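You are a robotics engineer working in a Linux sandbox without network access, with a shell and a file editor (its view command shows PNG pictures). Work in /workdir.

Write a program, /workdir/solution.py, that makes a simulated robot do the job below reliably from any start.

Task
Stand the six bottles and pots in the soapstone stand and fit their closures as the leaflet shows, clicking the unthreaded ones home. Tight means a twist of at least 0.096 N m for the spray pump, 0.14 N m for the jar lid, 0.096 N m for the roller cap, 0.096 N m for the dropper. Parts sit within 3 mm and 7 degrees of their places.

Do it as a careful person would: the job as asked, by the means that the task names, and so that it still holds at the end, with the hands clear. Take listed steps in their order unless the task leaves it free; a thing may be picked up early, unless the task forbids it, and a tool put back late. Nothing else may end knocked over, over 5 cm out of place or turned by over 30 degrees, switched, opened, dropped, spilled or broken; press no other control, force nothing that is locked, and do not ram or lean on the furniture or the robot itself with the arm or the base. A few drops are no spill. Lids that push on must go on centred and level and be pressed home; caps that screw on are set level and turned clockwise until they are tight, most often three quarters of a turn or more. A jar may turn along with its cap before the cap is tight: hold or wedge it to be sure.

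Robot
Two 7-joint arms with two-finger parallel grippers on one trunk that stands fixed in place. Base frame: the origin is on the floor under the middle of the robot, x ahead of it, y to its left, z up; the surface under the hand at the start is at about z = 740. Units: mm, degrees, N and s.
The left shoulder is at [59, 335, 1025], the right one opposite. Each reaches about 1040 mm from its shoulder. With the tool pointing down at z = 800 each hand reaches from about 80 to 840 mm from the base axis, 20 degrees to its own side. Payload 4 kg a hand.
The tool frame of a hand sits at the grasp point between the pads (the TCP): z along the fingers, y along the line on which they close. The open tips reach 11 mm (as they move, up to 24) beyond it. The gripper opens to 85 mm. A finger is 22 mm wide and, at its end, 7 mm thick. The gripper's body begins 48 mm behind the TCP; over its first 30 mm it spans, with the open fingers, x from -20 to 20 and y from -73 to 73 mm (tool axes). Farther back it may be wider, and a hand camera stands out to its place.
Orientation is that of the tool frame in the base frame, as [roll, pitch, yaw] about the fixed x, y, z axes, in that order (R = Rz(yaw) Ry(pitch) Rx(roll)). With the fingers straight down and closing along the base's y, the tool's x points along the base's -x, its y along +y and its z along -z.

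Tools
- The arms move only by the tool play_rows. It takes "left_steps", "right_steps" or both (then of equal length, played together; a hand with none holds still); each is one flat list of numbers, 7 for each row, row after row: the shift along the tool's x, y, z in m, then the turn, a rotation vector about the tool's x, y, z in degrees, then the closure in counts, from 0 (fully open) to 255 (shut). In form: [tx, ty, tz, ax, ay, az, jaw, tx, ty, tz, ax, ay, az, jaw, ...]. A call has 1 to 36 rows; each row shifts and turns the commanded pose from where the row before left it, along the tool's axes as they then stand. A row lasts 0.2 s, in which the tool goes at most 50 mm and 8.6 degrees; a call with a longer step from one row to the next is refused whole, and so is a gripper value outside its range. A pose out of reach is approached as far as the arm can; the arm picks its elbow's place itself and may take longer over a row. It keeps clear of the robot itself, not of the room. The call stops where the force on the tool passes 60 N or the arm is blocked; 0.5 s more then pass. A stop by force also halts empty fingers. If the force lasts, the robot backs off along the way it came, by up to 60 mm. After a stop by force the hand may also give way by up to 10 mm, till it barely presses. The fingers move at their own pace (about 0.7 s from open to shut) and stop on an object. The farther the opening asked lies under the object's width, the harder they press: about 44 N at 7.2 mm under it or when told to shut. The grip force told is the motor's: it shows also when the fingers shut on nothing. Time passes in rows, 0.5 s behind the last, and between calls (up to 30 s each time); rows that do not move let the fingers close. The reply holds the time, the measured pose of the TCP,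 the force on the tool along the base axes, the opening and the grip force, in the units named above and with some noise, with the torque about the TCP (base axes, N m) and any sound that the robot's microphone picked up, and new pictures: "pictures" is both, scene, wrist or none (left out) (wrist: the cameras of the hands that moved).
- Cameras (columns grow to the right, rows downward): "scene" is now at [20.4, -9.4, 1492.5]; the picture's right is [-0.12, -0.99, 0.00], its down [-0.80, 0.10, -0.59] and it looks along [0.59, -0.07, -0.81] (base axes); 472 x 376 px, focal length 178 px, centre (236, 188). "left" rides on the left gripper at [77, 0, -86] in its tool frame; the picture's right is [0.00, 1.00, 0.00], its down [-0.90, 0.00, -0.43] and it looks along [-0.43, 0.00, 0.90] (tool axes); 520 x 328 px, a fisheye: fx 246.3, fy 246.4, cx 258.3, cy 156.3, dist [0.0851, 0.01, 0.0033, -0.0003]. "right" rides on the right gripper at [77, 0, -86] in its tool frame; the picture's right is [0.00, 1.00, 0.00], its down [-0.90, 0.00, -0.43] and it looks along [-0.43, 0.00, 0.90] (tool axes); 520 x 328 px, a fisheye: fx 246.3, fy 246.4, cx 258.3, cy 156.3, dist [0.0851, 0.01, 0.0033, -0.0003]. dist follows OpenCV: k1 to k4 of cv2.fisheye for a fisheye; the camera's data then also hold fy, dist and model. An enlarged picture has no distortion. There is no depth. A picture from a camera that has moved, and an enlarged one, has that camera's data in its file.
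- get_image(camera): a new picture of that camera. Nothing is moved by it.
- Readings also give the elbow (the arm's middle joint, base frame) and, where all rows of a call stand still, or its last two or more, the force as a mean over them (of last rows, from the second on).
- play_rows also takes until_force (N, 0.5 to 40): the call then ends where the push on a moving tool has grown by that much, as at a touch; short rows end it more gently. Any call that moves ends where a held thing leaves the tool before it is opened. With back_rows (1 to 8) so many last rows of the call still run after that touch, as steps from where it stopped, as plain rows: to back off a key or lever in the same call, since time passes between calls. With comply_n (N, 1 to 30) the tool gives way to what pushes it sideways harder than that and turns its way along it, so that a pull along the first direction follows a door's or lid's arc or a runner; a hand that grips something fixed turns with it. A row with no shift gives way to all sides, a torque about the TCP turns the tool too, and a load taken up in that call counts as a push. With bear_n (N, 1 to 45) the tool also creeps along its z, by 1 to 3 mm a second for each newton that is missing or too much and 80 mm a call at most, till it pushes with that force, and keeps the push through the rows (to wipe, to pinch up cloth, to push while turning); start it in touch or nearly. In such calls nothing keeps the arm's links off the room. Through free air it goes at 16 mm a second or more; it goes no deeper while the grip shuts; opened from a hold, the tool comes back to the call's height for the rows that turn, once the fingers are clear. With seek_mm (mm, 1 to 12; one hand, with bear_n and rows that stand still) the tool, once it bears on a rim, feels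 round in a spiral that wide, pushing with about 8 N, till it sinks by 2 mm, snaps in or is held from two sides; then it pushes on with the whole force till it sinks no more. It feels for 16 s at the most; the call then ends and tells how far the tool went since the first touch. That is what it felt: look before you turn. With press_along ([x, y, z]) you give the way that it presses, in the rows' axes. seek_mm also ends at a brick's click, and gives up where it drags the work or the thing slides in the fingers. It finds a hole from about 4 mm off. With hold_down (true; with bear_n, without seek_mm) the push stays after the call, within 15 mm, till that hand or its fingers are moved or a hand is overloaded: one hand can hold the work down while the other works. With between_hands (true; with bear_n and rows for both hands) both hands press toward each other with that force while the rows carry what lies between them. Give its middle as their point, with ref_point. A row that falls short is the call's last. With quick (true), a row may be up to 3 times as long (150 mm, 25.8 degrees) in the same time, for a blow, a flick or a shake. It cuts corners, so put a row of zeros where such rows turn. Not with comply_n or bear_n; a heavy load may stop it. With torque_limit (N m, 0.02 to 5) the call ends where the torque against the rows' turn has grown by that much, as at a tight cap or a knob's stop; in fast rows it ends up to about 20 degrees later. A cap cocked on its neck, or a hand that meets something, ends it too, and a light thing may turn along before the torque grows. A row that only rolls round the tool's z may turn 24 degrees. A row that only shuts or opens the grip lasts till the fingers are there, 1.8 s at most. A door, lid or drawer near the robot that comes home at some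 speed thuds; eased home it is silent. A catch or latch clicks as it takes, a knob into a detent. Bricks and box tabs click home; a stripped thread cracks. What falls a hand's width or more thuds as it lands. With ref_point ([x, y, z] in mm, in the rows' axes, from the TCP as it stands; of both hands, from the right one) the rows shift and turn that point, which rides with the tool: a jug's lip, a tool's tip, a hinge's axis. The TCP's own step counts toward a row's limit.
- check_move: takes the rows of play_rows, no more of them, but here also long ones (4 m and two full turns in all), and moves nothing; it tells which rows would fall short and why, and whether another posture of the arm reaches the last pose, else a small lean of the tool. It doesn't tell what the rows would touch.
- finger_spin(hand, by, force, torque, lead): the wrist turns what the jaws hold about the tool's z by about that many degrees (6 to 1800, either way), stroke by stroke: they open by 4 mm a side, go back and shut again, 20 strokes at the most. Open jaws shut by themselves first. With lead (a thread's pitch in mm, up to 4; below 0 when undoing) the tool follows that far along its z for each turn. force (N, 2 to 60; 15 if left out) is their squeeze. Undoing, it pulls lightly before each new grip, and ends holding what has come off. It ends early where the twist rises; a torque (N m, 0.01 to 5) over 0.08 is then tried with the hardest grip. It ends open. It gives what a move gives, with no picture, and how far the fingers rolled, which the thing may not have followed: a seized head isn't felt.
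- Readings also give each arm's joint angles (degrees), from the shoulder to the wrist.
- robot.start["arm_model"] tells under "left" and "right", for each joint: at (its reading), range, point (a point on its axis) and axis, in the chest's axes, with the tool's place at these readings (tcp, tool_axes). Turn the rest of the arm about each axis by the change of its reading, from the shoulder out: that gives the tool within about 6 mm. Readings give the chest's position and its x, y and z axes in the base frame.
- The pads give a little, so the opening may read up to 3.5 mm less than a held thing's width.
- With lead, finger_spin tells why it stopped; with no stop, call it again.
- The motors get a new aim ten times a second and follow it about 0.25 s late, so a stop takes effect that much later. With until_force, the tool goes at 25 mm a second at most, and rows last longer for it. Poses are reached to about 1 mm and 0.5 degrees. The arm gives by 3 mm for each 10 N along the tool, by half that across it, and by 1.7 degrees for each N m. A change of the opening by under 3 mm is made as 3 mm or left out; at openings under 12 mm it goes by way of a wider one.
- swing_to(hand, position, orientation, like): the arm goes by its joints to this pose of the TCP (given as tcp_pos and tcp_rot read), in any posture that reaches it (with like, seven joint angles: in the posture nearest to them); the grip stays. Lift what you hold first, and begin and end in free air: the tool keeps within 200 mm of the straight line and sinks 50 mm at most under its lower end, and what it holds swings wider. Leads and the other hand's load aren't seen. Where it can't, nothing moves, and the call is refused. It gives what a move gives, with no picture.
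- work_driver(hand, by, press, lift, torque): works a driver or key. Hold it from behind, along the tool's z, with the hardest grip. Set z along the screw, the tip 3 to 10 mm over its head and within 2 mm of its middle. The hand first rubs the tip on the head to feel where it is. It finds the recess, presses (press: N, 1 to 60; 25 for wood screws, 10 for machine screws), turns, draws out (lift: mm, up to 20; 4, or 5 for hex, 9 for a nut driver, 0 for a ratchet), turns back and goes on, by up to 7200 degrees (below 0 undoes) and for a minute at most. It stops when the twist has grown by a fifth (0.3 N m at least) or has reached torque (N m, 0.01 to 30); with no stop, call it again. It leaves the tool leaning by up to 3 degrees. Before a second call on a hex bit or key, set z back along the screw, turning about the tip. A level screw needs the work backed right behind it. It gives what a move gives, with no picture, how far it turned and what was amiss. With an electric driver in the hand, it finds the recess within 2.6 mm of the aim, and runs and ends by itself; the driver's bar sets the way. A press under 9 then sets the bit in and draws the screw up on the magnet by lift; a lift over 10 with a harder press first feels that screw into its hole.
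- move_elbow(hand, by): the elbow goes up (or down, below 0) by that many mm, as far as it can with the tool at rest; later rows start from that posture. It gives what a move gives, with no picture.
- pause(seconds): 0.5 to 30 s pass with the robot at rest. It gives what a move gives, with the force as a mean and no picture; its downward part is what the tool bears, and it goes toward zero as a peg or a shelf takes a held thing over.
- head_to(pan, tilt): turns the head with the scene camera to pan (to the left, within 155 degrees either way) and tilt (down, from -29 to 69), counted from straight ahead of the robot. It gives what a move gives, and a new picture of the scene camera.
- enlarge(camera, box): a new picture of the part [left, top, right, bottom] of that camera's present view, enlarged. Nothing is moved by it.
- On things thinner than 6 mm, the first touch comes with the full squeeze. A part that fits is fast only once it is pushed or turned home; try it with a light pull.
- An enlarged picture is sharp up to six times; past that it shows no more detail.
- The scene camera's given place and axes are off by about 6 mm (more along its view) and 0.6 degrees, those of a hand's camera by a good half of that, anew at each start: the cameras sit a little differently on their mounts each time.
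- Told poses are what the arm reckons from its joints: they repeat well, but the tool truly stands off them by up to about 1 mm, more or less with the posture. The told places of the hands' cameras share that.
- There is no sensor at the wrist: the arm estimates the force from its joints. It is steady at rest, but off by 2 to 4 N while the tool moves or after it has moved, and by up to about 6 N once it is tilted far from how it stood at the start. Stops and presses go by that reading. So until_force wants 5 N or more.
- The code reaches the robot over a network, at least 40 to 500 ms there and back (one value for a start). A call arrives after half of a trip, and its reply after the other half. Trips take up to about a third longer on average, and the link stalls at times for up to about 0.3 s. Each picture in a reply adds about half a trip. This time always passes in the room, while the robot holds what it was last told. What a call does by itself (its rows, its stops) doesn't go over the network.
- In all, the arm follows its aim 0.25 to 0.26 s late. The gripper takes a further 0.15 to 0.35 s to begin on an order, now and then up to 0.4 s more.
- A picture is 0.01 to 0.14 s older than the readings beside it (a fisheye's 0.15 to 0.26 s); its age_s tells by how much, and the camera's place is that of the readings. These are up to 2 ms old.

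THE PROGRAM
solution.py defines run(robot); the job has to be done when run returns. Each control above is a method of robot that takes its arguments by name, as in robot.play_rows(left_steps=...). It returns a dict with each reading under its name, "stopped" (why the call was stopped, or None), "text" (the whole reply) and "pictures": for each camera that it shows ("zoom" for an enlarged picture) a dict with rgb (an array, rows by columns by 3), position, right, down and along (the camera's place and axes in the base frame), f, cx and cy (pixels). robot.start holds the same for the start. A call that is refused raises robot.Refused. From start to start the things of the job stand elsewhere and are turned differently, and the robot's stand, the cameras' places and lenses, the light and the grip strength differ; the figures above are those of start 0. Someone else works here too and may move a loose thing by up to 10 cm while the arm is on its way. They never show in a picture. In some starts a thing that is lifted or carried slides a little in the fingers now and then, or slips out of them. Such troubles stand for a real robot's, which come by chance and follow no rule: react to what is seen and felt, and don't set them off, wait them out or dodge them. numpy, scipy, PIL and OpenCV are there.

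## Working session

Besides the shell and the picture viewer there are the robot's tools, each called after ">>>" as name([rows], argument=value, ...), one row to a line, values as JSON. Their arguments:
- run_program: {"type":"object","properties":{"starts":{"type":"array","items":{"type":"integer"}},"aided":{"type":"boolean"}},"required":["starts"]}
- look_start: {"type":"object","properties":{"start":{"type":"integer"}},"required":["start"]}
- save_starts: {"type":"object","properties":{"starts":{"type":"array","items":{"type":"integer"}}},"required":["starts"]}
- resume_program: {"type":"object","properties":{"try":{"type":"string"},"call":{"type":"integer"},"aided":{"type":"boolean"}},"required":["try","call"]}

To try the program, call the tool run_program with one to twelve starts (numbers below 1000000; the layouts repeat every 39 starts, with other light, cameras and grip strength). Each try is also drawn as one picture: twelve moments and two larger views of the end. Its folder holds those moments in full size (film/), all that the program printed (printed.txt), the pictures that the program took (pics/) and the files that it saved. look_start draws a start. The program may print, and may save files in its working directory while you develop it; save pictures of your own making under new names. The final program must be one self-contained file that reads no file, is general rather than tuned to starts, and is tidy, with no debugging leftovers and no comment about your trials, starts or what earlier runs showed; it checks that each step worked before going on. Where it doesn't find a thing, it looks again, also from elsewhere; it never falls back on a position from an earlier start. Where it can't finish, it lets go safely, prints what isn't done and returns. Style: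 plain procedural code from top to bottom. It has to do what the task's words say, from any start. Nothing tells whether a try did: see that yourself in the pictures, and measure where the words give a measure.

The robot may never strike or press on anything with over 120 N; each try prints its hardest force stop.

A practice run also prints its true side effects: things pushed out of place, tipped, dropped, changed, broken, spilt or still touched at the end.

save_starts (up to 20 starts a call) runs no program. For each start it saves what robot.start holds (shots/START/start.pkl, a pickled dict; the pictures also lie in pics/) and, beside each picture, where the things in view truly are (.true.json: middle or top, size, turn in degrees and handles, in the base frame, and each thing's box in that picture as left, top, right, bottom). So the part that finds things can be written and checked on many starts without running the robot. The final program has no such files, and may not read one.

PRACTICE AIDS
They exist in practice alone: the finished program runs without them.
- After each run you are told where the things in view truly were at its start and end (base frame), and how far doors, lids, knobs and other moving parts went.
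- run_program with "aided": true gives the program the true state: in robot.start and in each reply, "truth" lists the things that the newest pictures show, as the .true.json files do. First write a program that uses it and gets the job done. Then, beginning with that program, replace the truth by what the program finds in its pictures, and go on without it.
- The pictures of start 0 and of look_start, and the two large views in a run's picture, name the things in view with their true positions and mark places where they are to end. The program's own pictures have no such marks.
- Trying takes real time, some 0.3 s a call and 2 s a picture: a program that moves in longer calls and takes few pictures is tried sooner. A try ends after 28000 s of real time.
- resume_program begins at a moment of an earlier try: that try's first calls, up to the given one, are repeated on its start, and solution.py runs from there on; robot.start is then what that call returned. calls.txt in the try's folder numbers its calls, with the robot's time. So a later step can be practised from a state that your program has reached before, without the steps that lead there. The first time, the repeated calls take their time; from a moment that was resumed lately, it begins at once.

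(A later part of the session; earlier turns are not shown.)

```bash
cd /workdir; cat src/i_plan.py src/j_hands.py
```

```text
def grip_table(name):
    """Tool poses in a part's frame that grip it soundly, with the part's width there and a cost for each."""
    shape = PARTS[name]
    if "grips" not in shape:
        table = []
        for rank, (low, high) in enumerate(GRIPS[name]):
            axis = np.linspace(low, high, 40)[:, None] * UP
            size = 2 * np.interp(axis[:, 2] * 0.999 + 0.001 * high, *shape["rings"][:, :2].T).max()
            tip, hand = tip_reach(size), np.array([prism(*box) for box in gripper_boxes(size + 1)])
            for tilt in (0, 180, *[side * tilt for tilt in (10, 20, 30, 40, 50, 60, 75, 90, 110, 130, 150) for side in (1, -1)]):
                rotation = turn([0, tilt, 0]) @ np.diag([1.0, -1, -1])
                ends = np.array([[11, 0, tip], [-11, 0, tip]]) @ rotation.T
                span = (low - 7 * (tilt % 180 > 0), high - 4) if abs(tilt) <= 90 else (low + 4, high + 7)
                levels = np.linspace(*span, int(np.clip((span[1] - span[0]) / 3, 2, 9)))
                for level, beyond in itertools.product(levels, (5.5, 8, 11, 15) if tilt % 180 else (11,)):
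                    side = -1 if tilt >= 0 else 1
                    foot = ends[:, 2].min() if abs(tilt) <= 90 else ends[:, 2].max()
                    pose = frame(rotation, [side * (beyond - (side * ends[:, 0]).max()), 0, level - foot])
                    x, _, z = placed(inverse(pose), axis).T
                    margin = np.minimum(np.minimum(11 - np.abs(x), tip - z), z - tip + 36)
                    hold = np.clip(margin / 2.5, 0, 1).mean() * (high - low)
                    if hold < min(4, 0.4 * (high - low)):
                        continue
                    gaps = prism_distance(placed(inverse(pose), shape["skin"]), hand).min(axis=1)
                    if gaps[:6].min() > 0 and gaps[6:].min() > 1.5:
                        lever = np.linalg.norm(axis[margin > 0].mean(axis=0) - shape["middle"])
                        table.append((pose, size, 4 * max(0, 1 - hold / 16) + max(0, 7 - margin.max()) / 3 + lever / 40 + 1.5 * rank))
        spins = [frame(turn(UP * spin), [0, 0, 0]) for spin in (range(0, 360, 90) if shape["square"] else [0])]
        shape["grips"] = [np.array(column) for column in zip(*[(spin @ pose, size, cost)
                                                               for pose, size, cost in table for spin in spins])]
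    return shape["grips"]


def spun(pose, count):
    """A pose turned about its own axis in equal steps, beginning with its y axis level."""
    first = np.degrees(np.arctan2(pose[2, 1], pose[2, 0])) if count > 4 and abs(pose[2, 2]) < 0.99 else 0
    return np.array([pose @ frame(turn(UP * (first + 360 * k / count)), [0, 0, 0]) for k in range(count)])


def backed(pose, distance):
    return pose @ frame(np.eye(3), [0, 0, -distance])


def lean_of(poses):
    return np.degrees(np.arccos(np.clip(-poses[..., 2, 2], -1, 1)))


def room_costs(poses, sizes, skip, most_lean, play_room):
    """What it costs for the hand to stand at each pose, open by play_room, and to come and go along its fingers."""
    cost = np.where((lean_of(poses) <= most_lean) & (np.abs(poses[:, 2, 1]) < 0.62), (lean_of(poses) / 40) ** 2, np.inf)
    for snag in SNAGS:
        alike = np.abs(np.einsum("nij,ij->nj", poses[:, :3, 1:3], snag[:3, 1:3])).min(axis=1) > 0.9
        cost += 8 * (alike & (np.linalg.norm(poses[:, :3, 3] - snag[:3, 3], axis=1) < 20))
    grounds = ["table", "stand", *ROOM["boards"]]
    things = obstacles(skip=[*skip, *grounds])
    ground = obstacles(skip=[name for name in [*POSES, *ROOM["fixtures"]] if name not in grounds])
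    walls = np.array([ROOM["fixtures"][name] for name in ("back wall", "left wall", "trunk")])
    for size in np.unique(sizes):
        for prisms, opening, back, least, ample in ((ground, size, 0, 1.2, 2.5), (ground, size + play_room, 0, 1.2, 2.5),
                                                    (things, size + play_room, 0, 1.5, 8), (things, size + play_room, 22, 2, 8),
                                                    (things, size + play_room, BACK, 4, 12), (walls, size + play_room, BACK, 15, 20)):
            todo = np.nonzero(np.isfinite(cost) & (sizes == size))[0]
            if len(todo):
                gap = nearest(backed(poses[todo], back), hand_points(opening), prisms, ample).min(axis=1)
                cost[todo] += np.where(gap < least, np.inf, (3 if prisms is things else 0.5) * (1 - gap / ample))
    return cost


def reach_costs(hand, poses, cost, rise=0.0):
    """The costs with what the arm's posture adds to them, and the postures."""
    joints, cost, prisms = np.zeros((len(poses), 7)), cost.copy(), obstacles(hand)
    todo = np.nonzero(np.isfinite(cost))[0]
    if len(todo):
        keys = np.c_[poses[todo, :3, :3].reshape(-1, 9) * 20, poses[todo, :3, 3] / 25].round()
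        _, first, same = np.unique(keys, axis=0, return_index=True, return_inverse=True)
        samples = poses[todo[first]]
        found, price = best_postures(hand, samples, angles(hand), prisms)
        samples[:, 2, 3] += rise
        price = np.maximum(price, best_postures(hand, samples, angles(hand), prisms)[1]) if rise else price
        joints[todo], cost[todo] = found[same.ravel()], cost[todo] + price[same.ravel()]
    return cost, joints


def way_in(hand, pose, near, stops):
    """Joint angles at each of some stops that the arm can pass in straight lines from a pose on, or None."""
    joints, cost = (row[0] for row in best_postures(hand, [pose], near, obstacles(hand)))
    passed = []
    for start, end in zip([pose, *stops], stops):
        path = follow(hand, joints, start, end) if np.isfinite(cost) else None
        if path is None:
            return None
        joints = path[-1]
        passed.append((end, joints))
    return passed


def checked(name, plan, pick_near, put_near, rise):
    """A plan with its postures, if the arm has a free way to the part and on with it to the goal; else None."""
    hand, pick, put = plan["hand"], plan["start"] @ plan["grip"], plan["goal"] @ plan["grip"]
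    picking = way_in(hand, pick, pick_near, [shifted(pick, UP * lift_height(name, plan["start"])), pick, backed(pick, BACK)])
    putting = picking and way_in(hand, put, put_near, [backed(put, BACK), put, shifted(put, rise * UP)])
    if putting and free_way(hand, (tool(hand), angles(hand)), picking[-1], hand_clusters(plan["size"] + plan["play"]), obstacles(hand)) \
            and free_way(hand, picking[0], putting[-1], hand_clusters(plan["size"], (name, inverse(plan["grip"]))), obstacles(hand, [name])):
        return dict(plan, posture=picking[-1][1], over=putting[-1][1])
    return None


def lift_height(name, pose):
    """How far a part has to rise to be off what it rests on and out of whatever it is in."""
    around = [part for part in [*SLEEVES, *DONE] if part in POSES and np.linalg.norm(POSES[part][:2, 3] - pose[:2, 3]) < 8]
    return max([25] + [POSES[part][2, 3] + PARTS[part]["height"] + 12 - pose[2, 3] for part in around if pose[2, 2] > 0.9])


def plan_move(name, goals, most_lean, rise, hands=HANDS, extra=0.0):
    """The best way to take a part from where it is to one of some poses with one grip, or None."""
    grips, sizes, grip_cost = grip_table(name)
    starts = POSES[name][None] if PARTS[name]["square"] else spun(POSES[name], 24)
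    ends = [poses[:, None] @ grips for poses in (starts, goals)]
    usable = (lean_of(ends[0]) <= 65).any(axis=0) & (lean_of(ends[1]) <= most_lean).any(axis=0)
    if not usable.any():
        return None
    grips, sizes, grip_cost = grips[usable], sizes[usable], grip_cost[usable]
    picks, puts = (poses[:, usable].reshape(-1, 4, 4) for poses in ends)
    for play_room in (13, 7):
        pick_room = room_costs(picks, np.tile(sizes, len(starts)), [name], 65, play_room)
        possible = np.tile(np.isfinite(pick_room).reshape(len(starts), -1).any(axis=0), len(goals))
        put_room = np.full(len(puts), np.inf)
        put_room[possible] = room_costs(puts[possible], np.tile(sizes, len(goals))[possible], [name], most_lean, 8)
        options = []
        for hand in hands:
            pick_cost, pick_joints = reach_costs(hand, picks, pick_room)
            if not np.isfinite(pick_cost).any():
                continue
            put_cost, put_joints = reach_costs(hand, puts, put_room + (lean_of(puts) / 40) ** 2, rise)
            pick_cost, put_cost = pick_cost.reshape(len(starts), -1), put_cost.reshape(len(goals), -1) + np.reshape(extra, (-1, 1))
            total = grip_cost + pick_cost.min(axis=0) + put_cost.min(axis=0)
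            for k in np.argsort(total)[:12]:
                start, goal = pick_cost[:, k].argmin(), put_cost[:, k].argmin()
                options.append((total[k], hand, k, start, goal, pick_joints[start * len(grips) + k], put_joints[goal * len(grips) + k]))
        for cost, hand, k, start, goal, pick_near, put_near in sorted(options, key=lambda option: option[0]):
            if not np.isfinite(cost):
                break
            plan = checked(name, {"cost": cost, "hand": hand, "grip": grips[k], "size": sizes[k], "play": play_room,
                                  "start": starts[start], "goal": goals[goal]}, pick_near, put_near, rise)
            if plan:
                return plan
    return None


def free_places(name, count):
    """Flat places with much room round them, where a hand works well."""
    grid = np.stack(np.meshgrid(*[np.arange(low + 90, high - 90, 15) for low, high in zip(ROOM["low"], ROOM["high"])]),
                    axis=-1).reshape(-1, 2)
    levels = [floors(place, PARTS[name]["extent"] + 12) for place in grid]
    points = np.array([[*place, level[0]] for place, level in zip(grid, levels) if len(level) == 1])
    gaps = prism_distance(points + 14 * UP, obstacles(skip=[name, "table", *ROOM["boards"]])).min(axis=0)
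    worth = (np.minimum(gaps - PARTS[name]["extent"], 60) - 0.05 * np.linalg.norm(points - POSES[name][:3, 3], axis=1)
             - 0.3 * np.maximum(np.abs(points[:, 0] - 500) - 110, 0) - 0.5 * np.maximum(np.abs(points[:, 1] + 30) - 380, 0))
    places = []
    for _ in range(count):
        places.append(points[worth.argmax()])
        worth[np.linalg.norm(points - places[-1], axis=1) < 90] = -np.inf
    return places


def resting_poses(name, place, tilt):
    """The poses in which a part rests at a place with its axis at a tilt."""
    turns = [(0, tilt, spin) for spin in range(0, 360, 15)] if tilt % 180 == 0 else \
        [(heading, tilt, spin) for heading in range(0, 360, 30) for spin in range(0, 360, 90)]
    shape = PARTS[name]
    return np.array([frame(rotation, place - (rotation @ shape["middle"]) * [1, 1, 0] - UP * (shape["skin"] @ rotation[2]).min())
                     for rotation in Rotation.from_euler("ZYZ", turns, degrees=True).as_matrix()])


def raising_costs(poses):
    """For each pose of a lying part, how awkward it is for either hand to come at it aslant from its top end."""
    headings = np.degrees(np.arctan2(poses[:, 1, 2], poses[:, 0, 2]))
    slants = np.array([frame(hand_down(heading, 45), pose[:3, 3]) for heading, pose in zip(headings, poses)])
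    slants = np.r_[slants, slants @ frame(turn(UP * 180), [0, 0, 0])]
    costs = [best_postures(hand, slants, angles(hand), obstacles(hand))[1] for hand in HANDS]
    return 2 * np.reshape(costs, (4, -1)).min(axis=0)


def parkings(name, lying):
    """Moves that leave a part in the open, upright or lying; a squat one may be let go aslant, to tip by itself."""
    shape = PARTS[name]
    tilt = min(shape["rests"], key=lambda rest: abs(rest - 90)) if lying else 0
    squat = 0.35 < shape["radius"] / shape["height"] < 0.7 and not shape["square"] and name not in SLEEVED
    if (abs(tilt - 90) > 15 if lying else name in SLEEVED) or not grip_ease(name, POSES[name], (), 65, 7):
        return
    for slant, place in itertools.product((0, 20) if squat else (0,), free_places(name, 6)):
        goals, rests = resting_poses(name, place, tilt + slant), resting_poses(name, place, tilt)
        plan = plan_move(name, goals, 60, 25, extra=raising_costs(goals) if lying else 0)
        if plan:
            yield dict(plan, rest=max(rests, key=lambda pose: np.sum(pose[:3, :3] * plan["goal"][:3, :3])))


def grip_ease(name, pose, skip=(), most_lean=50, play_room=13):
    """From 0 up: how many and how good the grips are that a part at a pose allows."""
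    grips, sizes, grip_cost = grip_table(name)
    starts = pose[None] if PARTS[name]["square"] else spun(pose, 12)
    picks = (starts[:, None] @ grips).reshape(-1, 4, 4)
    cost = room_costs(picks, np.tile(sizes, len(starts)), [name, *skip], most_lean, play_room) + np.tile(grip_cost, len(starts))
    return np.exp(-np.minimum(*(reach_costs(hand, picks, cost)[0] for hand in HANDS)) / 4).sum()


def pushes(name, way, length):
    """Tool poses from which the shut fingers can push a part some length along a level way, and a cost for each."""
    skin, middle = placed(POSES[name], PARTS[name]["skin"]), placed(POSES[name], PARTS[name]["middle"])
    fingers, others, own = hand_points(0), obstacles(skip=[name]), np.array(part_prisms(name, POSES[name]))
    heading, poses, costs = np.degrees(np.arctan2(way[1], way[0])), [], []
    for yaw, lean, level in itertools.product(range(0, 360, 90), (0, 20, -20, 35, -35), floors(middle, 60)):
        tip = np.array([*middle[:2], level + 2.5 + 11 * abs(np.sin(np.radians(lean)))])
        pose = backed(frame(hand_down(heading + yaw, lean), tip), tip_reach(0))
        line = np.array([shifted(pose, -way * back) for back in np.arange(90, 0, -1.5)])
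        touching = nearest(line, fingers[:4], own, 4).min(axis=1) < 3
        if touching.any() and skin[:, 2].min() - 2 < level < skin[:, 2].max() - 6:
            start = line[touching.argmax() - 1]
            path = [shifted(start, way * ahead) for ahead in np.linspace(0, length + 4, 8)] + [backed(start, back) for back in (20, BACK)]
            gaps = nearest(np.array(path), fingers, others, 8)
            if gaps.min() > 1.5 and nearest(np.array(path[-2:] + [start]), fingers, own, 4).min() > 2:
                poses.append(start)
                costs.append(abs(lean) / 12 + (level - skin[:, 2].min()) / 5 - gaps[:, 4:].min() / 4)
    return np.array(poses).reshape(-1, 4, 4), np.array(costs)


def plan_nudge(name):
    """A push with the shut fingers that brings a part to where it is easier to grip, or None."""
    skin, others, options = placed(POSES[name], PARTS[name]["skin"]) + 1.5 * UP, obstacles(skip=[name]), []
    for heading, length in itertools.product(range(0, 360, 20), (22, 42)):
        way = turn(UP * heading)[:, 0]
        gaps = [prism_distance(skin + way * ahead, others).min() for ahead in np.linspace(0, length + 5, 12)]
        poses, cost = pushes(name, way, length) if min(gaps) > min(gaps[0], 0) - 2.5 else ([], [])
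        if len(poses):
            end = shifted(POSES[name], way * length)
            flat = rested(name, end)
            worth = 2 * np.log(grip_ease(name, end if flat is None else flat) + 0.02) + min(*gaps, 1) - length / 20
            for hand in HANDS:
                price, joints = reach_costs(hand, poses, cost - worth)
                options += [(price[k], hand, poses[k], joints[k], way * length) for k in np.nonzero(np.isfinite(price))[0]]
    for _, hand, pose, near, push in sorted(options, key=lambda option: option[0])[:40]:
        stops = way_in(hand, pose, near, [shifted(pose, push), pose, backed(pose, BACK)])
        if stops and free_way(hand, (tool(hand), angles(hand)), stops[-1], hand_points(0), obstacles(hand)):
            return {"hand": hand, "start": pose, "push": push, "posture": stops[-1][1]}
    return None


def squeeze(hand, size):
    set_jaws(hand, size - 3.5)
    if not size - 5 < width(hand) < size + 2:
        raise Setback(f"the jaws closed to {width(hand):.0f} mm on {size:.0f} mm")


def centred(held, level):
    """A part's pose in the tool frame once the jaws have closed on it at some height along its axis."""
    point = placed(held, UP * level)
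    axis = unit(held[:3, 2] * [1, 0, 1])
    across = unit(np.cross(axis, [0, 1, 0]))
    sides = [np.c_[across, np.cross(axis, across), axis] @ turn(UP * spin) for spin in range(0, 360, 90)]
    rotation = max(sides, key=lambda side: side[:, 0] @ held[:3, 0])
    return frame(rotation, point * [1, 0, 1] - rotation @ UP * level)


def pick(name, plan):
    """Take hold of a part, after a last look at it."""
    hand, grip, start = plan["hand"], plan["grip"], plan["start"]
    engage(hand)
    set_jaws(hand, plan["size"] + plan["play"])
    travel(hand, backed(start @ grip, BACK), plan["posture"])
    settle()
    centre, radius = bounds(name, start)
    view = photograph(hand, ball(centre, radius + 8))
    pose = fit(name, start, [view], (3, 2, 1.2), (1.5, 1.5, 0.4, 0.4, 0.4, 0.8))
    note("last look", name, merit(name, pose, [view]), pose[:3, 3] - start[:3, 3], turn_between(start, pose))
    if merit(name, pose, [view]) < 0.4 * plausible(name):
        SNAGS.append(start @ grip)
        raise Setback(f"the {name} is not where it was")
    try:
        if feel(hand, pose @ grip, 9) and np.linalg.norm((tool(hand) - pose @ grip)[:3, 3]) > 3:
            raise Setback(f"the fingers met something on the way to the {name}")
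        note("arrive", (inverse(pose @ grip) @ tool(hand))[:3, 3], turn_between(pose @ grip, tool(hand)))
        squeeze(hand, plan["size"])
    except Setback:
        SNAGS.append(pose @ grip)
        set_jaws(hand, plan["size"] + plan["play"])
        feel(hand, backed(pose @ grip, BACK), 20)
        raise
    note("grip", name, plan["size"], width(hand), NOW[hand + "_finger_force"], NOW[hand + "_wrist_force"])
    held = centred(inverse(tool(hand)) @ pose, placed(grip, UP * (tip_reach(plan["size"]) - 6))[2])
    if not PARTS[name]["square"]:
        held = max(spun(held, 4), key=lambda option: option[:3, 0] @ grip[0, :3])
    HELD[hand] = (name, held)
    TAKEN[hand] = tool(hand) @ held
    del POSES[name]


def is_empty(hand):
    return width(hand) < JAWS[hand] + 1.5 and NOW[hand + "_finger_force"] < 8


def check_hold(hand, also=np.zeros((0, 3))):
    """Look at the part in the hand and note how it sits there, slid or not; returns the view."""
    name, held = HELD[hand]
    settle()
    if is_empty(hand):
        raise Setback(f"the {name} has slipped out")
    was, axes = tool(hand) @ held, tool(hand)[:3, :3]
    centre, radius = bounds(name, was)
    view = photograph(hand, np.r_[ball(centre, radius + 6), also])
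    pose = fit(name, was, [view], (3, 2, 1.2), (1, 0.4, 1, 0.5, 1.5, 0.5), axes)
    best = first = (merit(name, pose, [view]), pose)
    sinking = unit(axes[:, 1] * axes[2, 1] - UP)
    pivot = frame(np.eye(3), placed(tool(hand), UP * (tip_reach(width(hand)) - 8)))
    for slide, twist in itertools.product((0, 4, 8, 12), (0, -8, 8)):
        guess = shifted(pivot @ frame(turn(axes[:, 1] * twist), [0, 0, 0]) @ inverse(pivot) @ was, slide * sinking)
        pose = fit(name, guess, [view], (4, 3, 2, 1.2), (2, 0.4, 2, 0.5, 3, 0.5), axes)
        score = merit(name, pose, [view]) - 0.1 - 0.012 * angle_between(pose[:3, 2], was[:3, 2])
        if score > max(best[0], plausible(name)):
            best = (score, pose)
    new = inverse(tool(hand)) @ best[1]
    note("hold", name, first[0], best[0], placed(new, PARTS[name]["middle"]) - placed(held, PARTS[name]["middle"]),
         held[:3, :3] @ turn_between(held, new), width(hand))
    HELD[hand] = view["held"] = (name, new)
    return view


def let_go(hand):
    """Open the jaws a little and draw the hand back."""
    if is_empty(hand):
        raise Setback(f"the {HELD[hand][0]} has slipped out")
    name, held = HELD.pop(hand)
    POSES[name] = tool(hand) @ held
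    set_jaws(hand, min(85, width(hand) + 9))
    glide(hand, backed(tool(hand), BACK), 15)


def lift(hand):
    name, held = HELD[hand]
    glide(hand, shifted(tool(hand), UP * lift_height(name, tool(hand) @ held)), 10)


def carry(hand, goal, rise, near):
    """Bring the part in the hand to some height over a goal, in a posture near a given one."""
    over = shifted(goal @ inverse(HELD[hand][1]), UP * rise)
    posture, cost = (row[0] for row in best_postures(hand, [over], near, obstacles(hand)))
    travel(hand, over, posture if np.isfinite(cost) else None)


def put_down(hand, goal):
    """Set the part in the hand down on what is below it, at about a goal."""
    check_hold(hand)
    goal = goal @ inverse(HELD[hand][1])
    glide(hand, shifted(goal, UP * 10), 10)
    touched = feel(hand, shifted(goal, -UP * 12), 6, 1.5)
    note("put down", touched, tool(hand)[:3, 3] - goal[:3, 3])
    let_go(hand)


def take(name, plan, rise):
    """Pick a part up and bring it over the goal of a plan."""
    hand = plan["hand"]
    pick(name, plan)
    lift(hand)
    check_hold(hand)
    carry(hand, plan["goal"], rise, plan["over"])


def park(name, plan):
    take(name, plan, 25)
    put_down(plan["hand"], plan["goal"])
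    POSES[name] = plan["rest"]


def nudge(name, plan):
    """Push a part along the table with the shut fingers."""
    hand, start, way = plan["hand"], plan["start"], unit(plan["push"])
    engage(hand)
    set_jaws(hand, 0)
    travel(hand, backed(start, BACK), plan["posture"])
    feel(hand, start, 7)
    if np.linalg.norm((tool(hand) - start)[:3, 3]) < 3:
        feel(hand, shifted(tool(hand), plan["push"] + 4 * way), 8, 3)
        POSES[name] = shifted(POSES[name], way * max(0, way @ (tool(hand) - start)[:3, 3] - 4))
        glide(hand, shifted(tool(hand), -3 * way + UP), 5)
    note("nudged", name, plan["push"], (tool(hand) - start)[:3, 3])
    glide(hand, backed(tool(hand), BACK), 15)


def recover():
    """After a setback, leave both hands empty and in free air."""
    for hand in list(HELD):
        name = HELD[hand][0]
        try:
            settle()
            if not is_empty(hand):
                lift(hand)
                carry(hand, TAKEN[hand], 25, angles(hand))
                put_down(hand, TAKEN[hand])
        except Setback:
            settle()
        if hand in HELD and not is_empty(hand):
            feel(hand, shifted(tool(hand), UP * (ROOM["top"] - tool(hand)[2, 3])), 6)
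            POSES[name] = tool(hand) @ HELD.pop(hand)[1]
            set_jaws(hand, min(85, width(hand) + 9))
        elif hand in HELD:
            POSES[name] = tool(hand) @ HELD.pop(hand)[1]
            forget(name)
    for hand in HANDS:
        if tool(hand)[2, 3] < ROOM["top"] + 150:
            feel(hand, shifted(tool(hand), UP * 60), 15)
```

```bash
cd /workdir; cat src/h_track.py src/g_look.py; cat x5.py dbg.py part.sh sh.sh
```

```text
def close_views(hand, centre, radius, count, skip=(), distance=215):
    """Enlarged views of a place from several sides."""
    engage(hand)
    mount = CAMERAS[hand]["mount"][:3, 3]
    rays = [turn(UP * side) @ turn([0, slant, 0]) @ UP for side in range(0, 360, 30) for slant in (18, 32, 44)]
    hidden = np.array([blocked(ball(centre, radius / 2)[:5], np.tile(distance * ray, (5, 1)), obstacles(skip=skip)).mean()
                       for ray in rays])
    grips = [hand_down(yaw, lean) for yaw in range(0, 360, 30) for lean in (0, 20, 40)]
    poses = np.array([frame(grip, centre + distance * ray - grip @ mount) for ray in rays for grip in grips])
    rays, hidden = np.repeat(rays, len(grips), axis=0), np.repeat(hidden, len(grips))
    pixels = lens_pixels(hand, (ball(centre, radius) - poses[:, None, :3, 3]) @ poses[:, :3, :3])
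    usable = np.nonzero(((pixels > [45, 6]) & (pixels < [475, 196])).all(axis=(1, 2)))[0]
    prisms = obstacles(hand)
    usable = usable[nearest(poses[usable], carried(hand), prisms).min(axis=1) > 22]
    poses, rays, hidden = poses[usable], rays[usable], hidden[usable]
    joints, cost = best_postures(hand, poses, angles(hand), prisms)
    cost += 5 * hidden + np.abs(rays[:, 2] - 0.82) * 3
    views, apart = [], np.full(len(poses), 55.0)
    for _ in range(count + 3):
        price = cost + np.abs(joints - angles(hand)).max(axis=1) / 45 - apart / 9
        if len(views) == count or not np.isfinite(price).any():
            break
        k = price.argmin()
        cost[k] = np.inf
        try:
            travel(hand, poses[k], joints[k])
        except Setback:
            cost[np.abs(joints - joints[k]).max(axis=1) < 25] += 3
            continue
        settle()
        views.append(photograph(hand, ball(centre, radius)))
        apart = np.minimum(apart, np.degrees(np.arccos(np.clip(rays @ rays[k], -1, 1))))
    if len(views) < 2:
        raise Setback(f"the {hand} hand can't look at {centre.round()}")
    return views


def nearer_hand(place):
    """The hand to use at a place: the one that is out already, if it reaches well."""
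    def span(hand):
        return np.linalg.norm(place[:2] - ARMS[hand]["point"][1, :2])

    busy = [hand for hand in HANDS if np.linalg.norm(tool(hand)[:3, 3] - REST[hand]) > 20 and span(hand) < 700]
    return min(busy or HANDS, key=span)


def bounds(name, pose):
    """Middle and radius of a ball round a thing."""
    shape = PARTS[name]
    return placed(pose, UP * shape["height"] / 2), np.hypot(shape["height"] / 2, 1.1 * shape["radius"])


def lettering(name, pose, views):
    """How much a bottle's side -y looks lettered; a side that no view shows gets a middling score."""
    half, top = PARTS[name]["radius"], PARTS[name]["rings"][2, 0]
    patch = np.stack(np.broadcast_arrays(np.linspace(-0.5, 0.5, 30) * half, -half, np.linspace(0.56, 0.86, 20)[:, None] * top), axis=-1)
    points = placed(pose, patch).reshape(-1, 3)
    total, weight = 0.02 * 0.3, 0.02
    for view in views:
        eye, pixels = view["pose"][:3, 3], project(view, points)
        shown = inside(view, pixels) & ~blocked(points, eye - points, screens(view, name))
        facing = max(0, -pose[:3, 1] @ unit(eye - points.mean(axis=0)) - 0.15) * (shown.mean() > 0.8)
        grey = np.log(sample(colours(view), pixels)[:, 0].reshape(20, 30) / np.float32(16) + 10)
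        strokes = np.abs(grey - cv2.blur(grey, (7, 1))) > 0.05
        total += facing * (strokes.mean() + 0.5 * likeness("label", hues(view, pixels)).mean())
        weight += facing
    return total / weight


def turned_to_label(name, pose, views):
    """The pose of a bottle turned so that its label is on the side -y."""
    sides = [pose @ frame(turn(UP * spin), [0, 0, 0]) for spin in range(0, 360, 90)]
    return max(sides, key=lambda side: lettering(name, side, views))


def plausible(name):
    """The merit from which a part counts as seen."""
    return 0.1 if name in MIRRORING else 0.18


def forget(name):
    LAST[name] = placed(POSES.pop(name), PARTS[name]["middle"])


def inspect(name):
    """Look closely at a loose part where it is thought to be and note its best pose there; returns the merit."""
    centre, radius = bounds(name, POSES[name])
    views = close_views(nearer_hand(centre), centre, radius + 12, 4, [name])
    found = [refined(name, POSES[name], views), search_at(name, placed(POSES[name], PARTS[name]["middle"]), views, count=8)]
    if SLEEVED.get(name) in POSES and np.linalg.norm(POSES[SLEEVED[name]][:2, 3] - centre[:2]) < 12:
        found.append(search_sleeve(name, views))
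    score, pose = max(found, key=lambda pair: pair[0])
    note("inspect", name, score, pose, [f[0] for f in found])
    POSES[name] = turned_to_label(name, pose, views) if name in LABELLED else pose
    return score


def review(views):
    """Forget the loose parts that some views don't show where they were, and look in them for all that is missing."""
    for name in [name for name in GRIPS if name in POSES and name not in DONE]:
        shown = views_of(POSES[name][:3, 3], views, 5)
        if sum(match_edges(name, POSES[name], view, 1)["seen"] for view in shown) > 2.5 and \
                refined(name, POSES[name], shown)[0] < 0.4 * plausible(name):
            note("review drops", name)
            forget(name)
    return search([name for name in PARTS if name not in POSES], views)


def confirm(name, doubts, tried):
    """Look closely at the places where a part may be, adding them to those tried; True once it is seen."""
    poses = [POSES.pop(name)] if name in POSES else []
    for pose in poses + [pose for part, pose in doubts if part == name][:3]:
        if all(np.linalg.norm(bounds(name, pose)[0] - bounds(name, earlier)[0]) > 10 for _, earlier in tried):
            POSES[name] = pose
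            try:
                score = inspect(name)
            except Setback:
                score = 0.0
            if score > 1.4 * plausible(name):
                return True
            tried.append((score, POSES.pop(name)))
    return False


def hunt(name, doubts=()):
    """Look for a part: round where it was last known, then all over the table, and again from other sides."""
    tried = []
    if confirm(name, doubts, tried):
        return
    for yaw in [None] * (name in LAST) + [35, -35, 0]:
        if yaw is None:
            place = np.array([*LAST[name][:2], ROOM["top"] + 20])
            views = close_views(nearer_hand(place), place, 118, 5, distance=345)
        else:
            views = [view for hand in HANDS for view in survey(hand, yaw)]
        doubts = review(views)
        note("hunt", name, yaw, POSES.get(name), [pose for part, pose in doubts if part == name])
        if confirm(name, doubts, tried):
            return
        score, pose = max(tried, key=lambda pair: pair[0], default=(0, None))
        if yaw is not None and score > plausible(name):
            POSES[name] = pose
            return
    raise Setback(f"the {name} is nowhere to be seen")


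def locate(name):
    """Make sure of a loose part's pose."""
    if name in POSES and inspect(name) < plausible(name):
        forget(name)
    if name not in POSES:
        hunt(name)


def look_over(pan):
    """Find the table, calibrate both hands' cameras and find all things."""
    for hand in HANDS[::-1]:
        rest(hand)
    views = look_round(pan)
    find_room(views)
    POSES.clear()
    POSES["stand"] = spot_stand(views)[1]
    views = []
    for hand in HANDS:
        engage(hand)
        close, wide = stand_views(hand), survey(hand)
        calibrate(hand, close + wide)
        views += wide
    measure_room(views)
    doubts = search(list(PARTS), views)
    note("missing", [name for name in PARTS if name not in POSES])
    for name in [*SLEEVES, *GRIPS]:
        if name not in POSES:
            confirm(name, doubts, [])
    if any(name not in POSES for name in PARTS):
        doubts = review([view for hand in HANDS[::-1] for view in survey(hand, -35)])
        for name in [*SLEEVES, *GRIPS]:
            if name not in POSES:
                confirm(name, doubts, [])


def corners(pose, half):
    return placed(pose, [[x * half[0], y * half[1], 0] for x in (-1, 1) for y in (-1, 1)])


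def stand_views(hand):
    """Views of the stand from sides and distances as unlike as the hand can reach."""
    centre = POSES["stand"][:3, 3]
    poses = np.array([viewpoint(hand, centre + turn(UP * yaw) @ [0, aside, 0], distance, yaw, lean)
                      for yaw in range(0, 360, 30) for lean in (-10, 20, 50)
                      for distance, aside in ((260, 0), (340, 80), (340, -80))])
    prisms = obstacles(hand)
    joints, cost = best_postures(hand, poses, angles(hand), prisms)
    usable = np.nonzero((cost < 3) & (nearest(poses, carried(hand), prisms, 60).min(axis=1) > 50))[0]
    traits = np.c_[poses[:, :3, 0], 1.5 * poses[:, :3, 2], (poses[:, :3, 3] - centre) / 200]
    chosen = list(usable[np.argsort(cost[usable])[:1]])
    while 0 < len(chosen) < min(7, len(usable)):
        novelty = np.linalg.norm(traits[usable, None] - traits[chosen], axis=2).min(axis=1)
        chosen.append(usable[np.argmax(novelty / (3 + cost[usable]))])
    views = []
    for k in sorted(chosen, key=lambda k: joints[k, 6] + joints[k, 4]):
        try:
            travel(hand, poses[k], joints[k])
        except Setback:
            continue
        settle()
        views.append(photograph(hand, corners(POSES["stand"], np.add(STAND["half"], 12))))
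    return views


def calibrate(hand, views):
    """Measure how the hand's camera sits on its mount, and how it shows the stand's colour."""
    sightings, shades = [], []
    for view in views:
        if match_edges("stand", POSES["stand"], view, 2)["seen"] < 0.7:
            continue
        seeds = [(0, 0, 0)] if sightings else itertools.product((0, 180), (0, -18, 18), (0, -18, 18))
        tries = [POSES["stand"] @ frame(turn(UP * spin), [x, y, 0]) for spin, x, y in seeds]
        tries = [fit("stand", pose, [view], (14, 10, 6, 3), (15, 15, 4, 0.5, 0.5, 8)) for pose in tries]
        pose = max(tries, key=lambda guess: support("stand", guess, [view])[0])
        pose = fit("stand", pose, [view], (3, 2, 1.5, 1), (10, 10, 10, 2, 2, 2))
        if support("stand", pose, [view])[0] > 0.6:
            POSES["stand"] = level(pose)
            sightings.append((view["told"], inverse(view["pose"]) @ pose))
            pixels = project(view, placed(pose, [[x, y, 0] for x in (-42, -38, 38, 42) for y in range(-50, 60, 5)]))
            shades.append(sample(view["rgb"], pixels[inside(view, pixels)]))
    if len(sightings) < 4:
        raise Setback(f"the {hand} camera does not see the stand well")

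    def errors_of(values):
        fix, stand = frame(turn(values[3:6]), values[:3]), POSES["stand"] @ frame(turn(UP * values[9]), values[6:9])
        errors = [values[:6] / [2.5, 2.5, 5, 0.35, 0.35, 0.35]]
        for told, seen in sightings:
            pose = told @ fix @ seen
            errors += [(pose[:3, 3] - stand[:3, 3]) / 0.4, turn_between(stand, pose) / [0.15, 0.15, 0.07]]
        return np.concatenate(errors)

    values = optimize.least_squares(errors_of, np.zeros(10), loss="soft_l1", f_scale=1.5).x
    CAMERAS[hand].update(fix=frame(turn(values[3:6]), values[:3]), white=np.median(tint(np.concatenate(shades)), axis=0))
    POSES["stand"] = POSES["stand"] @ frame(turn(UP * values[9]), values[6:9])
    for view in views:
        view["pose"] = view["told"] @ CAMERAS[hand]["fix"]


def level(pose):
    return frame(turn(UP * np.degrees(np.arctan2(pose[1, 0], pose[0, 0]))), pose[:3, 3])


def survey(hand, yaw=0):
    """Overlapping views from above of the hand's half of the table."""
    engage(hand)
    middle = np.mean([pose[:3, 3] for pose in ROOM["boards"].values()], axis=0)
    side = 1 if hand == "left" else -1
    views = []
    for column, y in enumerate(middle[1] + side * np.array([40, 235, 430])):
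        for x in (middle[0] + np.array([-290, -150, -10, 110]))[::-1 if column % 2 else 1]:
            target = np.array([x, min(y, ROOM["high"][1] - 150), ROOM["top"]])
            try:
                travel(hand, viewpoint(hand, target, 350, yaw, np.interp(x, [330, 450], [8, 25])))
            except Setback:
                continue
            settle()
            views += [snap(hand, [left, 20, left + 170, 190]) for left in (93, 253)]
    return views


def measure_room(views):
    """Correct by the hands' views where the boards, the walls and the leaflet are."""
    drift = np.zeros(3)
    for key, rough in ROOM["boards"].items():
        ROOM["boards"][key] = fit("board", rough, views, (30, 20, 12, 6, 3, 1.5), (30, 30, 0.1, 0.03, 0.03, 3))
        ROOM["fixtures"][key] = prism(ROOM["boards"][key], *BOARD["half"], -BOARD["high"], 0)
        drift[:2] += (ROOM["boards"][key] - rough)[:2, 3] / 2
    for name in ("back wall", "left wall"):
        ROOM["fixtures"][name][9:12] += drift
    ROOM.update(low=ROOM["low"] + drift[:2], high=ROOM["high"] + drift[:2])
    foot = fit("leaflet", shifted(ROOM["leaflet"], drift), views, (30, 20, 12, 6, 3, 1.5), (30, 30, 0.1, 0.05, 0.05, 2))
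    note_leaflet(foot, 2 if support("leaflet", foot, views)[0] > 0.15 else 12)


def look_round(pan):
    """The head camera's views of the table, with the head turned on by some angle."""
    ahead, tilt = NOW["head pan, tilt"]
    whole = make_view(call("head_to", pan=ahead + pan, tilt=tilt)["pictures"]["scene"])
    views = [whole]
    for y in (300, -100, -500):
        pixels = project(whole, ball(np.array([600, y, ROOM["top"]]), 330)[[0, 1, 3, 4]])
        box = np.clip([pixels.min(axis=0), pixels.max(axis=0)], 0, whole["rgb"].shape[1::-1])
        views.append(make_view(call("enlarge", camera="scene", box=box.astype(int).ravel().tolist())["pictures"]["zoom"]))
    return views


def begin(robot):
    LINK["robot"] = robot
    NOW.update(robot.start)
    learn_arms(robot.start)
    learn_cameras(robot.start)
    for shape in PARTS.values():
        prepare_shape(shape)
    ROOM.update(top=TABLE, boards={}, berths={}, fixtures={"trunk": block([-200, -200, 0], [90, 200, 1600]),
                                                           "table": block([150, -2000, 0], [2000, 2000, TABLE + 150])})
    JAWS.update(left=85, right=85)
    for hand in HANDS:
        note_berth(hand)
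_install, _run, _begin, _look_over = install, run, begin, look_over
def install(name):
    import traceback
    DBG["tag"] = name
    checkpoint(f"begin {name}")
    try:
        _install(name)
    except Setback as e:
        note("SETBACK", name, e)
        raise
    except Exception:
        note("ERROR", traceback.format_exc()[-700:])
        raise Setback("error")
    finally:
        dump()
def look_over(pan):
    DBG["tag"] = "survey"
    if "BLOB" not in globals():
        _look_over(pan)
def begin(robot):
    restore(robot, BLOB) if "BLOB" in globals() else _begin(robot)
def print(*a):
    note("PRINT", *a)
def run(robot):
    import builtins, resource
    try:
        _run(robot)
        builtins.print("not done:", [n for n in GRIPS if n not in DONE], round(_time.process_time()), resource.getrusage(0).ru_maxrss // 1024)
    finally:
        dump()


import pickle as _pickle, time as _time, copy as _copy
np.set_printoptions(precision=2, suppress=True, linewidth=170)
DBG = {"n": 0, "views": [], "tag": "", "t0": _time.time()}
_call, _make_view = call, make_view
def call(control, **arguments):
    reply = _call(control, **arguments)
    DBG["n"] += 1
    for l in reply["text"].splitlines():
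        if l.startswith("heard"): note("  ", l)
    return reply
def make_view(picture, hand=None):
    view = _make_view(picture, hand)
    view["n"] = DBG["n"]
    DBG["views"].append(dict({k: v for k, v in view.items() if k != "rgb"}, tag=DBG["tag"], poses=dict(POSES), done=list(DONE), time=NOW["time_s"],
                             joints=angles(hand) if hand else None))
    return view
def dump():
    _pickle.dump({"views": DBG["views"], "ROOM": ROOM, "POSES": POSES, "CAMERAS": CAMERAS, "ARMS": ARMS, "NOW": {k: v for k, v in NOW.items() if k != "pictures"}, "extra": DBG.get("extra")}, open("log.pkl", "wb"))
_Setback_init = Setback.__init__
def _init(self, *a):
    _Setback_init(self, *a)
    open("setbacks.txt", "a").write(f"{DBG['n']} {NOW.get('time_s')} {a}\n")
Setback.__init__ = _init

def _fmt(x):
    if isinstance(x, (float, np.floating)): return f"{x:.2f}"
    if isinstance(x, np.ndarray) and x.shape == (4, 4): return f"<{x[:3,3].round(1)} t{angle_between(x[:3,2],UP):.1f}>"
    if isinstance(x, (list, tuple)): return "(" + " ".join(_fmt(y) for y in x) + ")"
    return str(x)
def note(*a):
    open("notes.txt", "a").write(f"{DBG['n']} {NOW['time_s']:.0f}s v{len(DBG['views'])} " + " ".join(_fmt(x) for x in a) + "\n")
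def extra_text():
    keys = [k for k in NOW if k not in ("text", "pictures")]
    return " / ".join(l for l in NOW["text"].splitlines() if l.split(":")[0].strip() not in keys or l.split(":")[0].strip() not in DBG.setdefault("keys", set(LINK["robot"].start)))[:300]
def describe(p):
    g = p['grip']
    return f"{p['hand'][0]} c{p['cost']:.1f} w{p['size']:.0f} pl{p['play']} pick{lean_of(p['start']@g):.0f} put{lean_of(p['goal']@g):.0f} tipz{(g[:3,3]+g[:3,2]*tip_reach(p['size']))[2]:.0f}"
def checkpoint(label):
    DBG.setdefault("checks", []).append((DBG["n"], label, _copy.deepcopy(dict(ROOM=ROOM, POSES=POSES, CAMERAS=CAMERAS, ARMS=ARMS, HELD=HELD, LAST=LAST, TAKEN=TAKEN, JAWS=JAWS, DONE=DONE))))
    _pickle.dump(DBG["checks"], open("checks.pkl", "wb"))
    note("CHECKPOINT", label)
def restore(robot, blob):
    import base64
    state = _pickle.loads(base64.b64decode(blob))
    LINK["robot"] = robot
    NOW.update(robot.start)
    for shape in PARTS.values(): prepare_shape(shape)
    for k, v in state.items():
        globals()[k].update(v) if k != "DONE" else DONE.extend(v)
#!/bin/bash
# part.sh "START:part,part" ... : start from saved surveys (found/), only some stacks
cd /workdir && python3 - "$@" <<'PY'
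import pickle,sys,base64,glob
B=[]
for a in sys.argv[1:]:
    s,parts=a.split(':');D=pickle.load(open(f'found/{int(s)%39}.pkl','rb'));st=pickle.load(open(f'shots/{int(s)%39}/start.pkl','rb'))
    D['ROOM']['berths']={}
    B.append((list(st['left_tcp_pos']),parts.split(','),base64.b64encode(pickle.dumps(dict({k:D[k] for k in('POSES','ROOM','ARMS','CAMERAS')},JAWS=dict(left=85,right=85))))))
open('/tmp/blob.py','w').write(f'''
BLOB = None
BLOBS = {B!r}
_is_due, _restore = is_due, restore
def restore(robot, blob):
    global STACKS
    _, STACKS, blob = min(BLOBS, key=lambda b: np.linalg.norm(np.subtract(b[0], robot.start["left_tcp_pos"])))
    _restore(robot, blob)
    for h in HANDS: note_berth(h)
    for h in HANDS[::-1]: rest(h)
def is_due(name):
    return _is_due(name) and any(base_of(name).startswith(s) for s in STACKS)
''')
PY
./mk.sh /tmp/blob.py x5.py
#!/bin/bash
# show notes compactly: sh.sh RUN [from] [to]
sed -n "${2:-1},${3:-\$}p" /workdir/runs/$1/notes.txt | sed -E 's/(left|right) joints allow a turn about the tool.s z of: \[[^]]*\]//; s/(left|right) joints allow.*//; s/stopped in row ([0-9]+) \((left|right) hand\): the force on the tool changed[^/]*/TOUCH\1/; s/stopped in row ([0-9]+) \((left|right) hand\): the torque grew[^/]*/TORQUE\1/; s/ None / /; s/\[ +/[/g; s/ +/ /g' | grep -v CHECKPOINT | cut -c1-${W:-210}
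```

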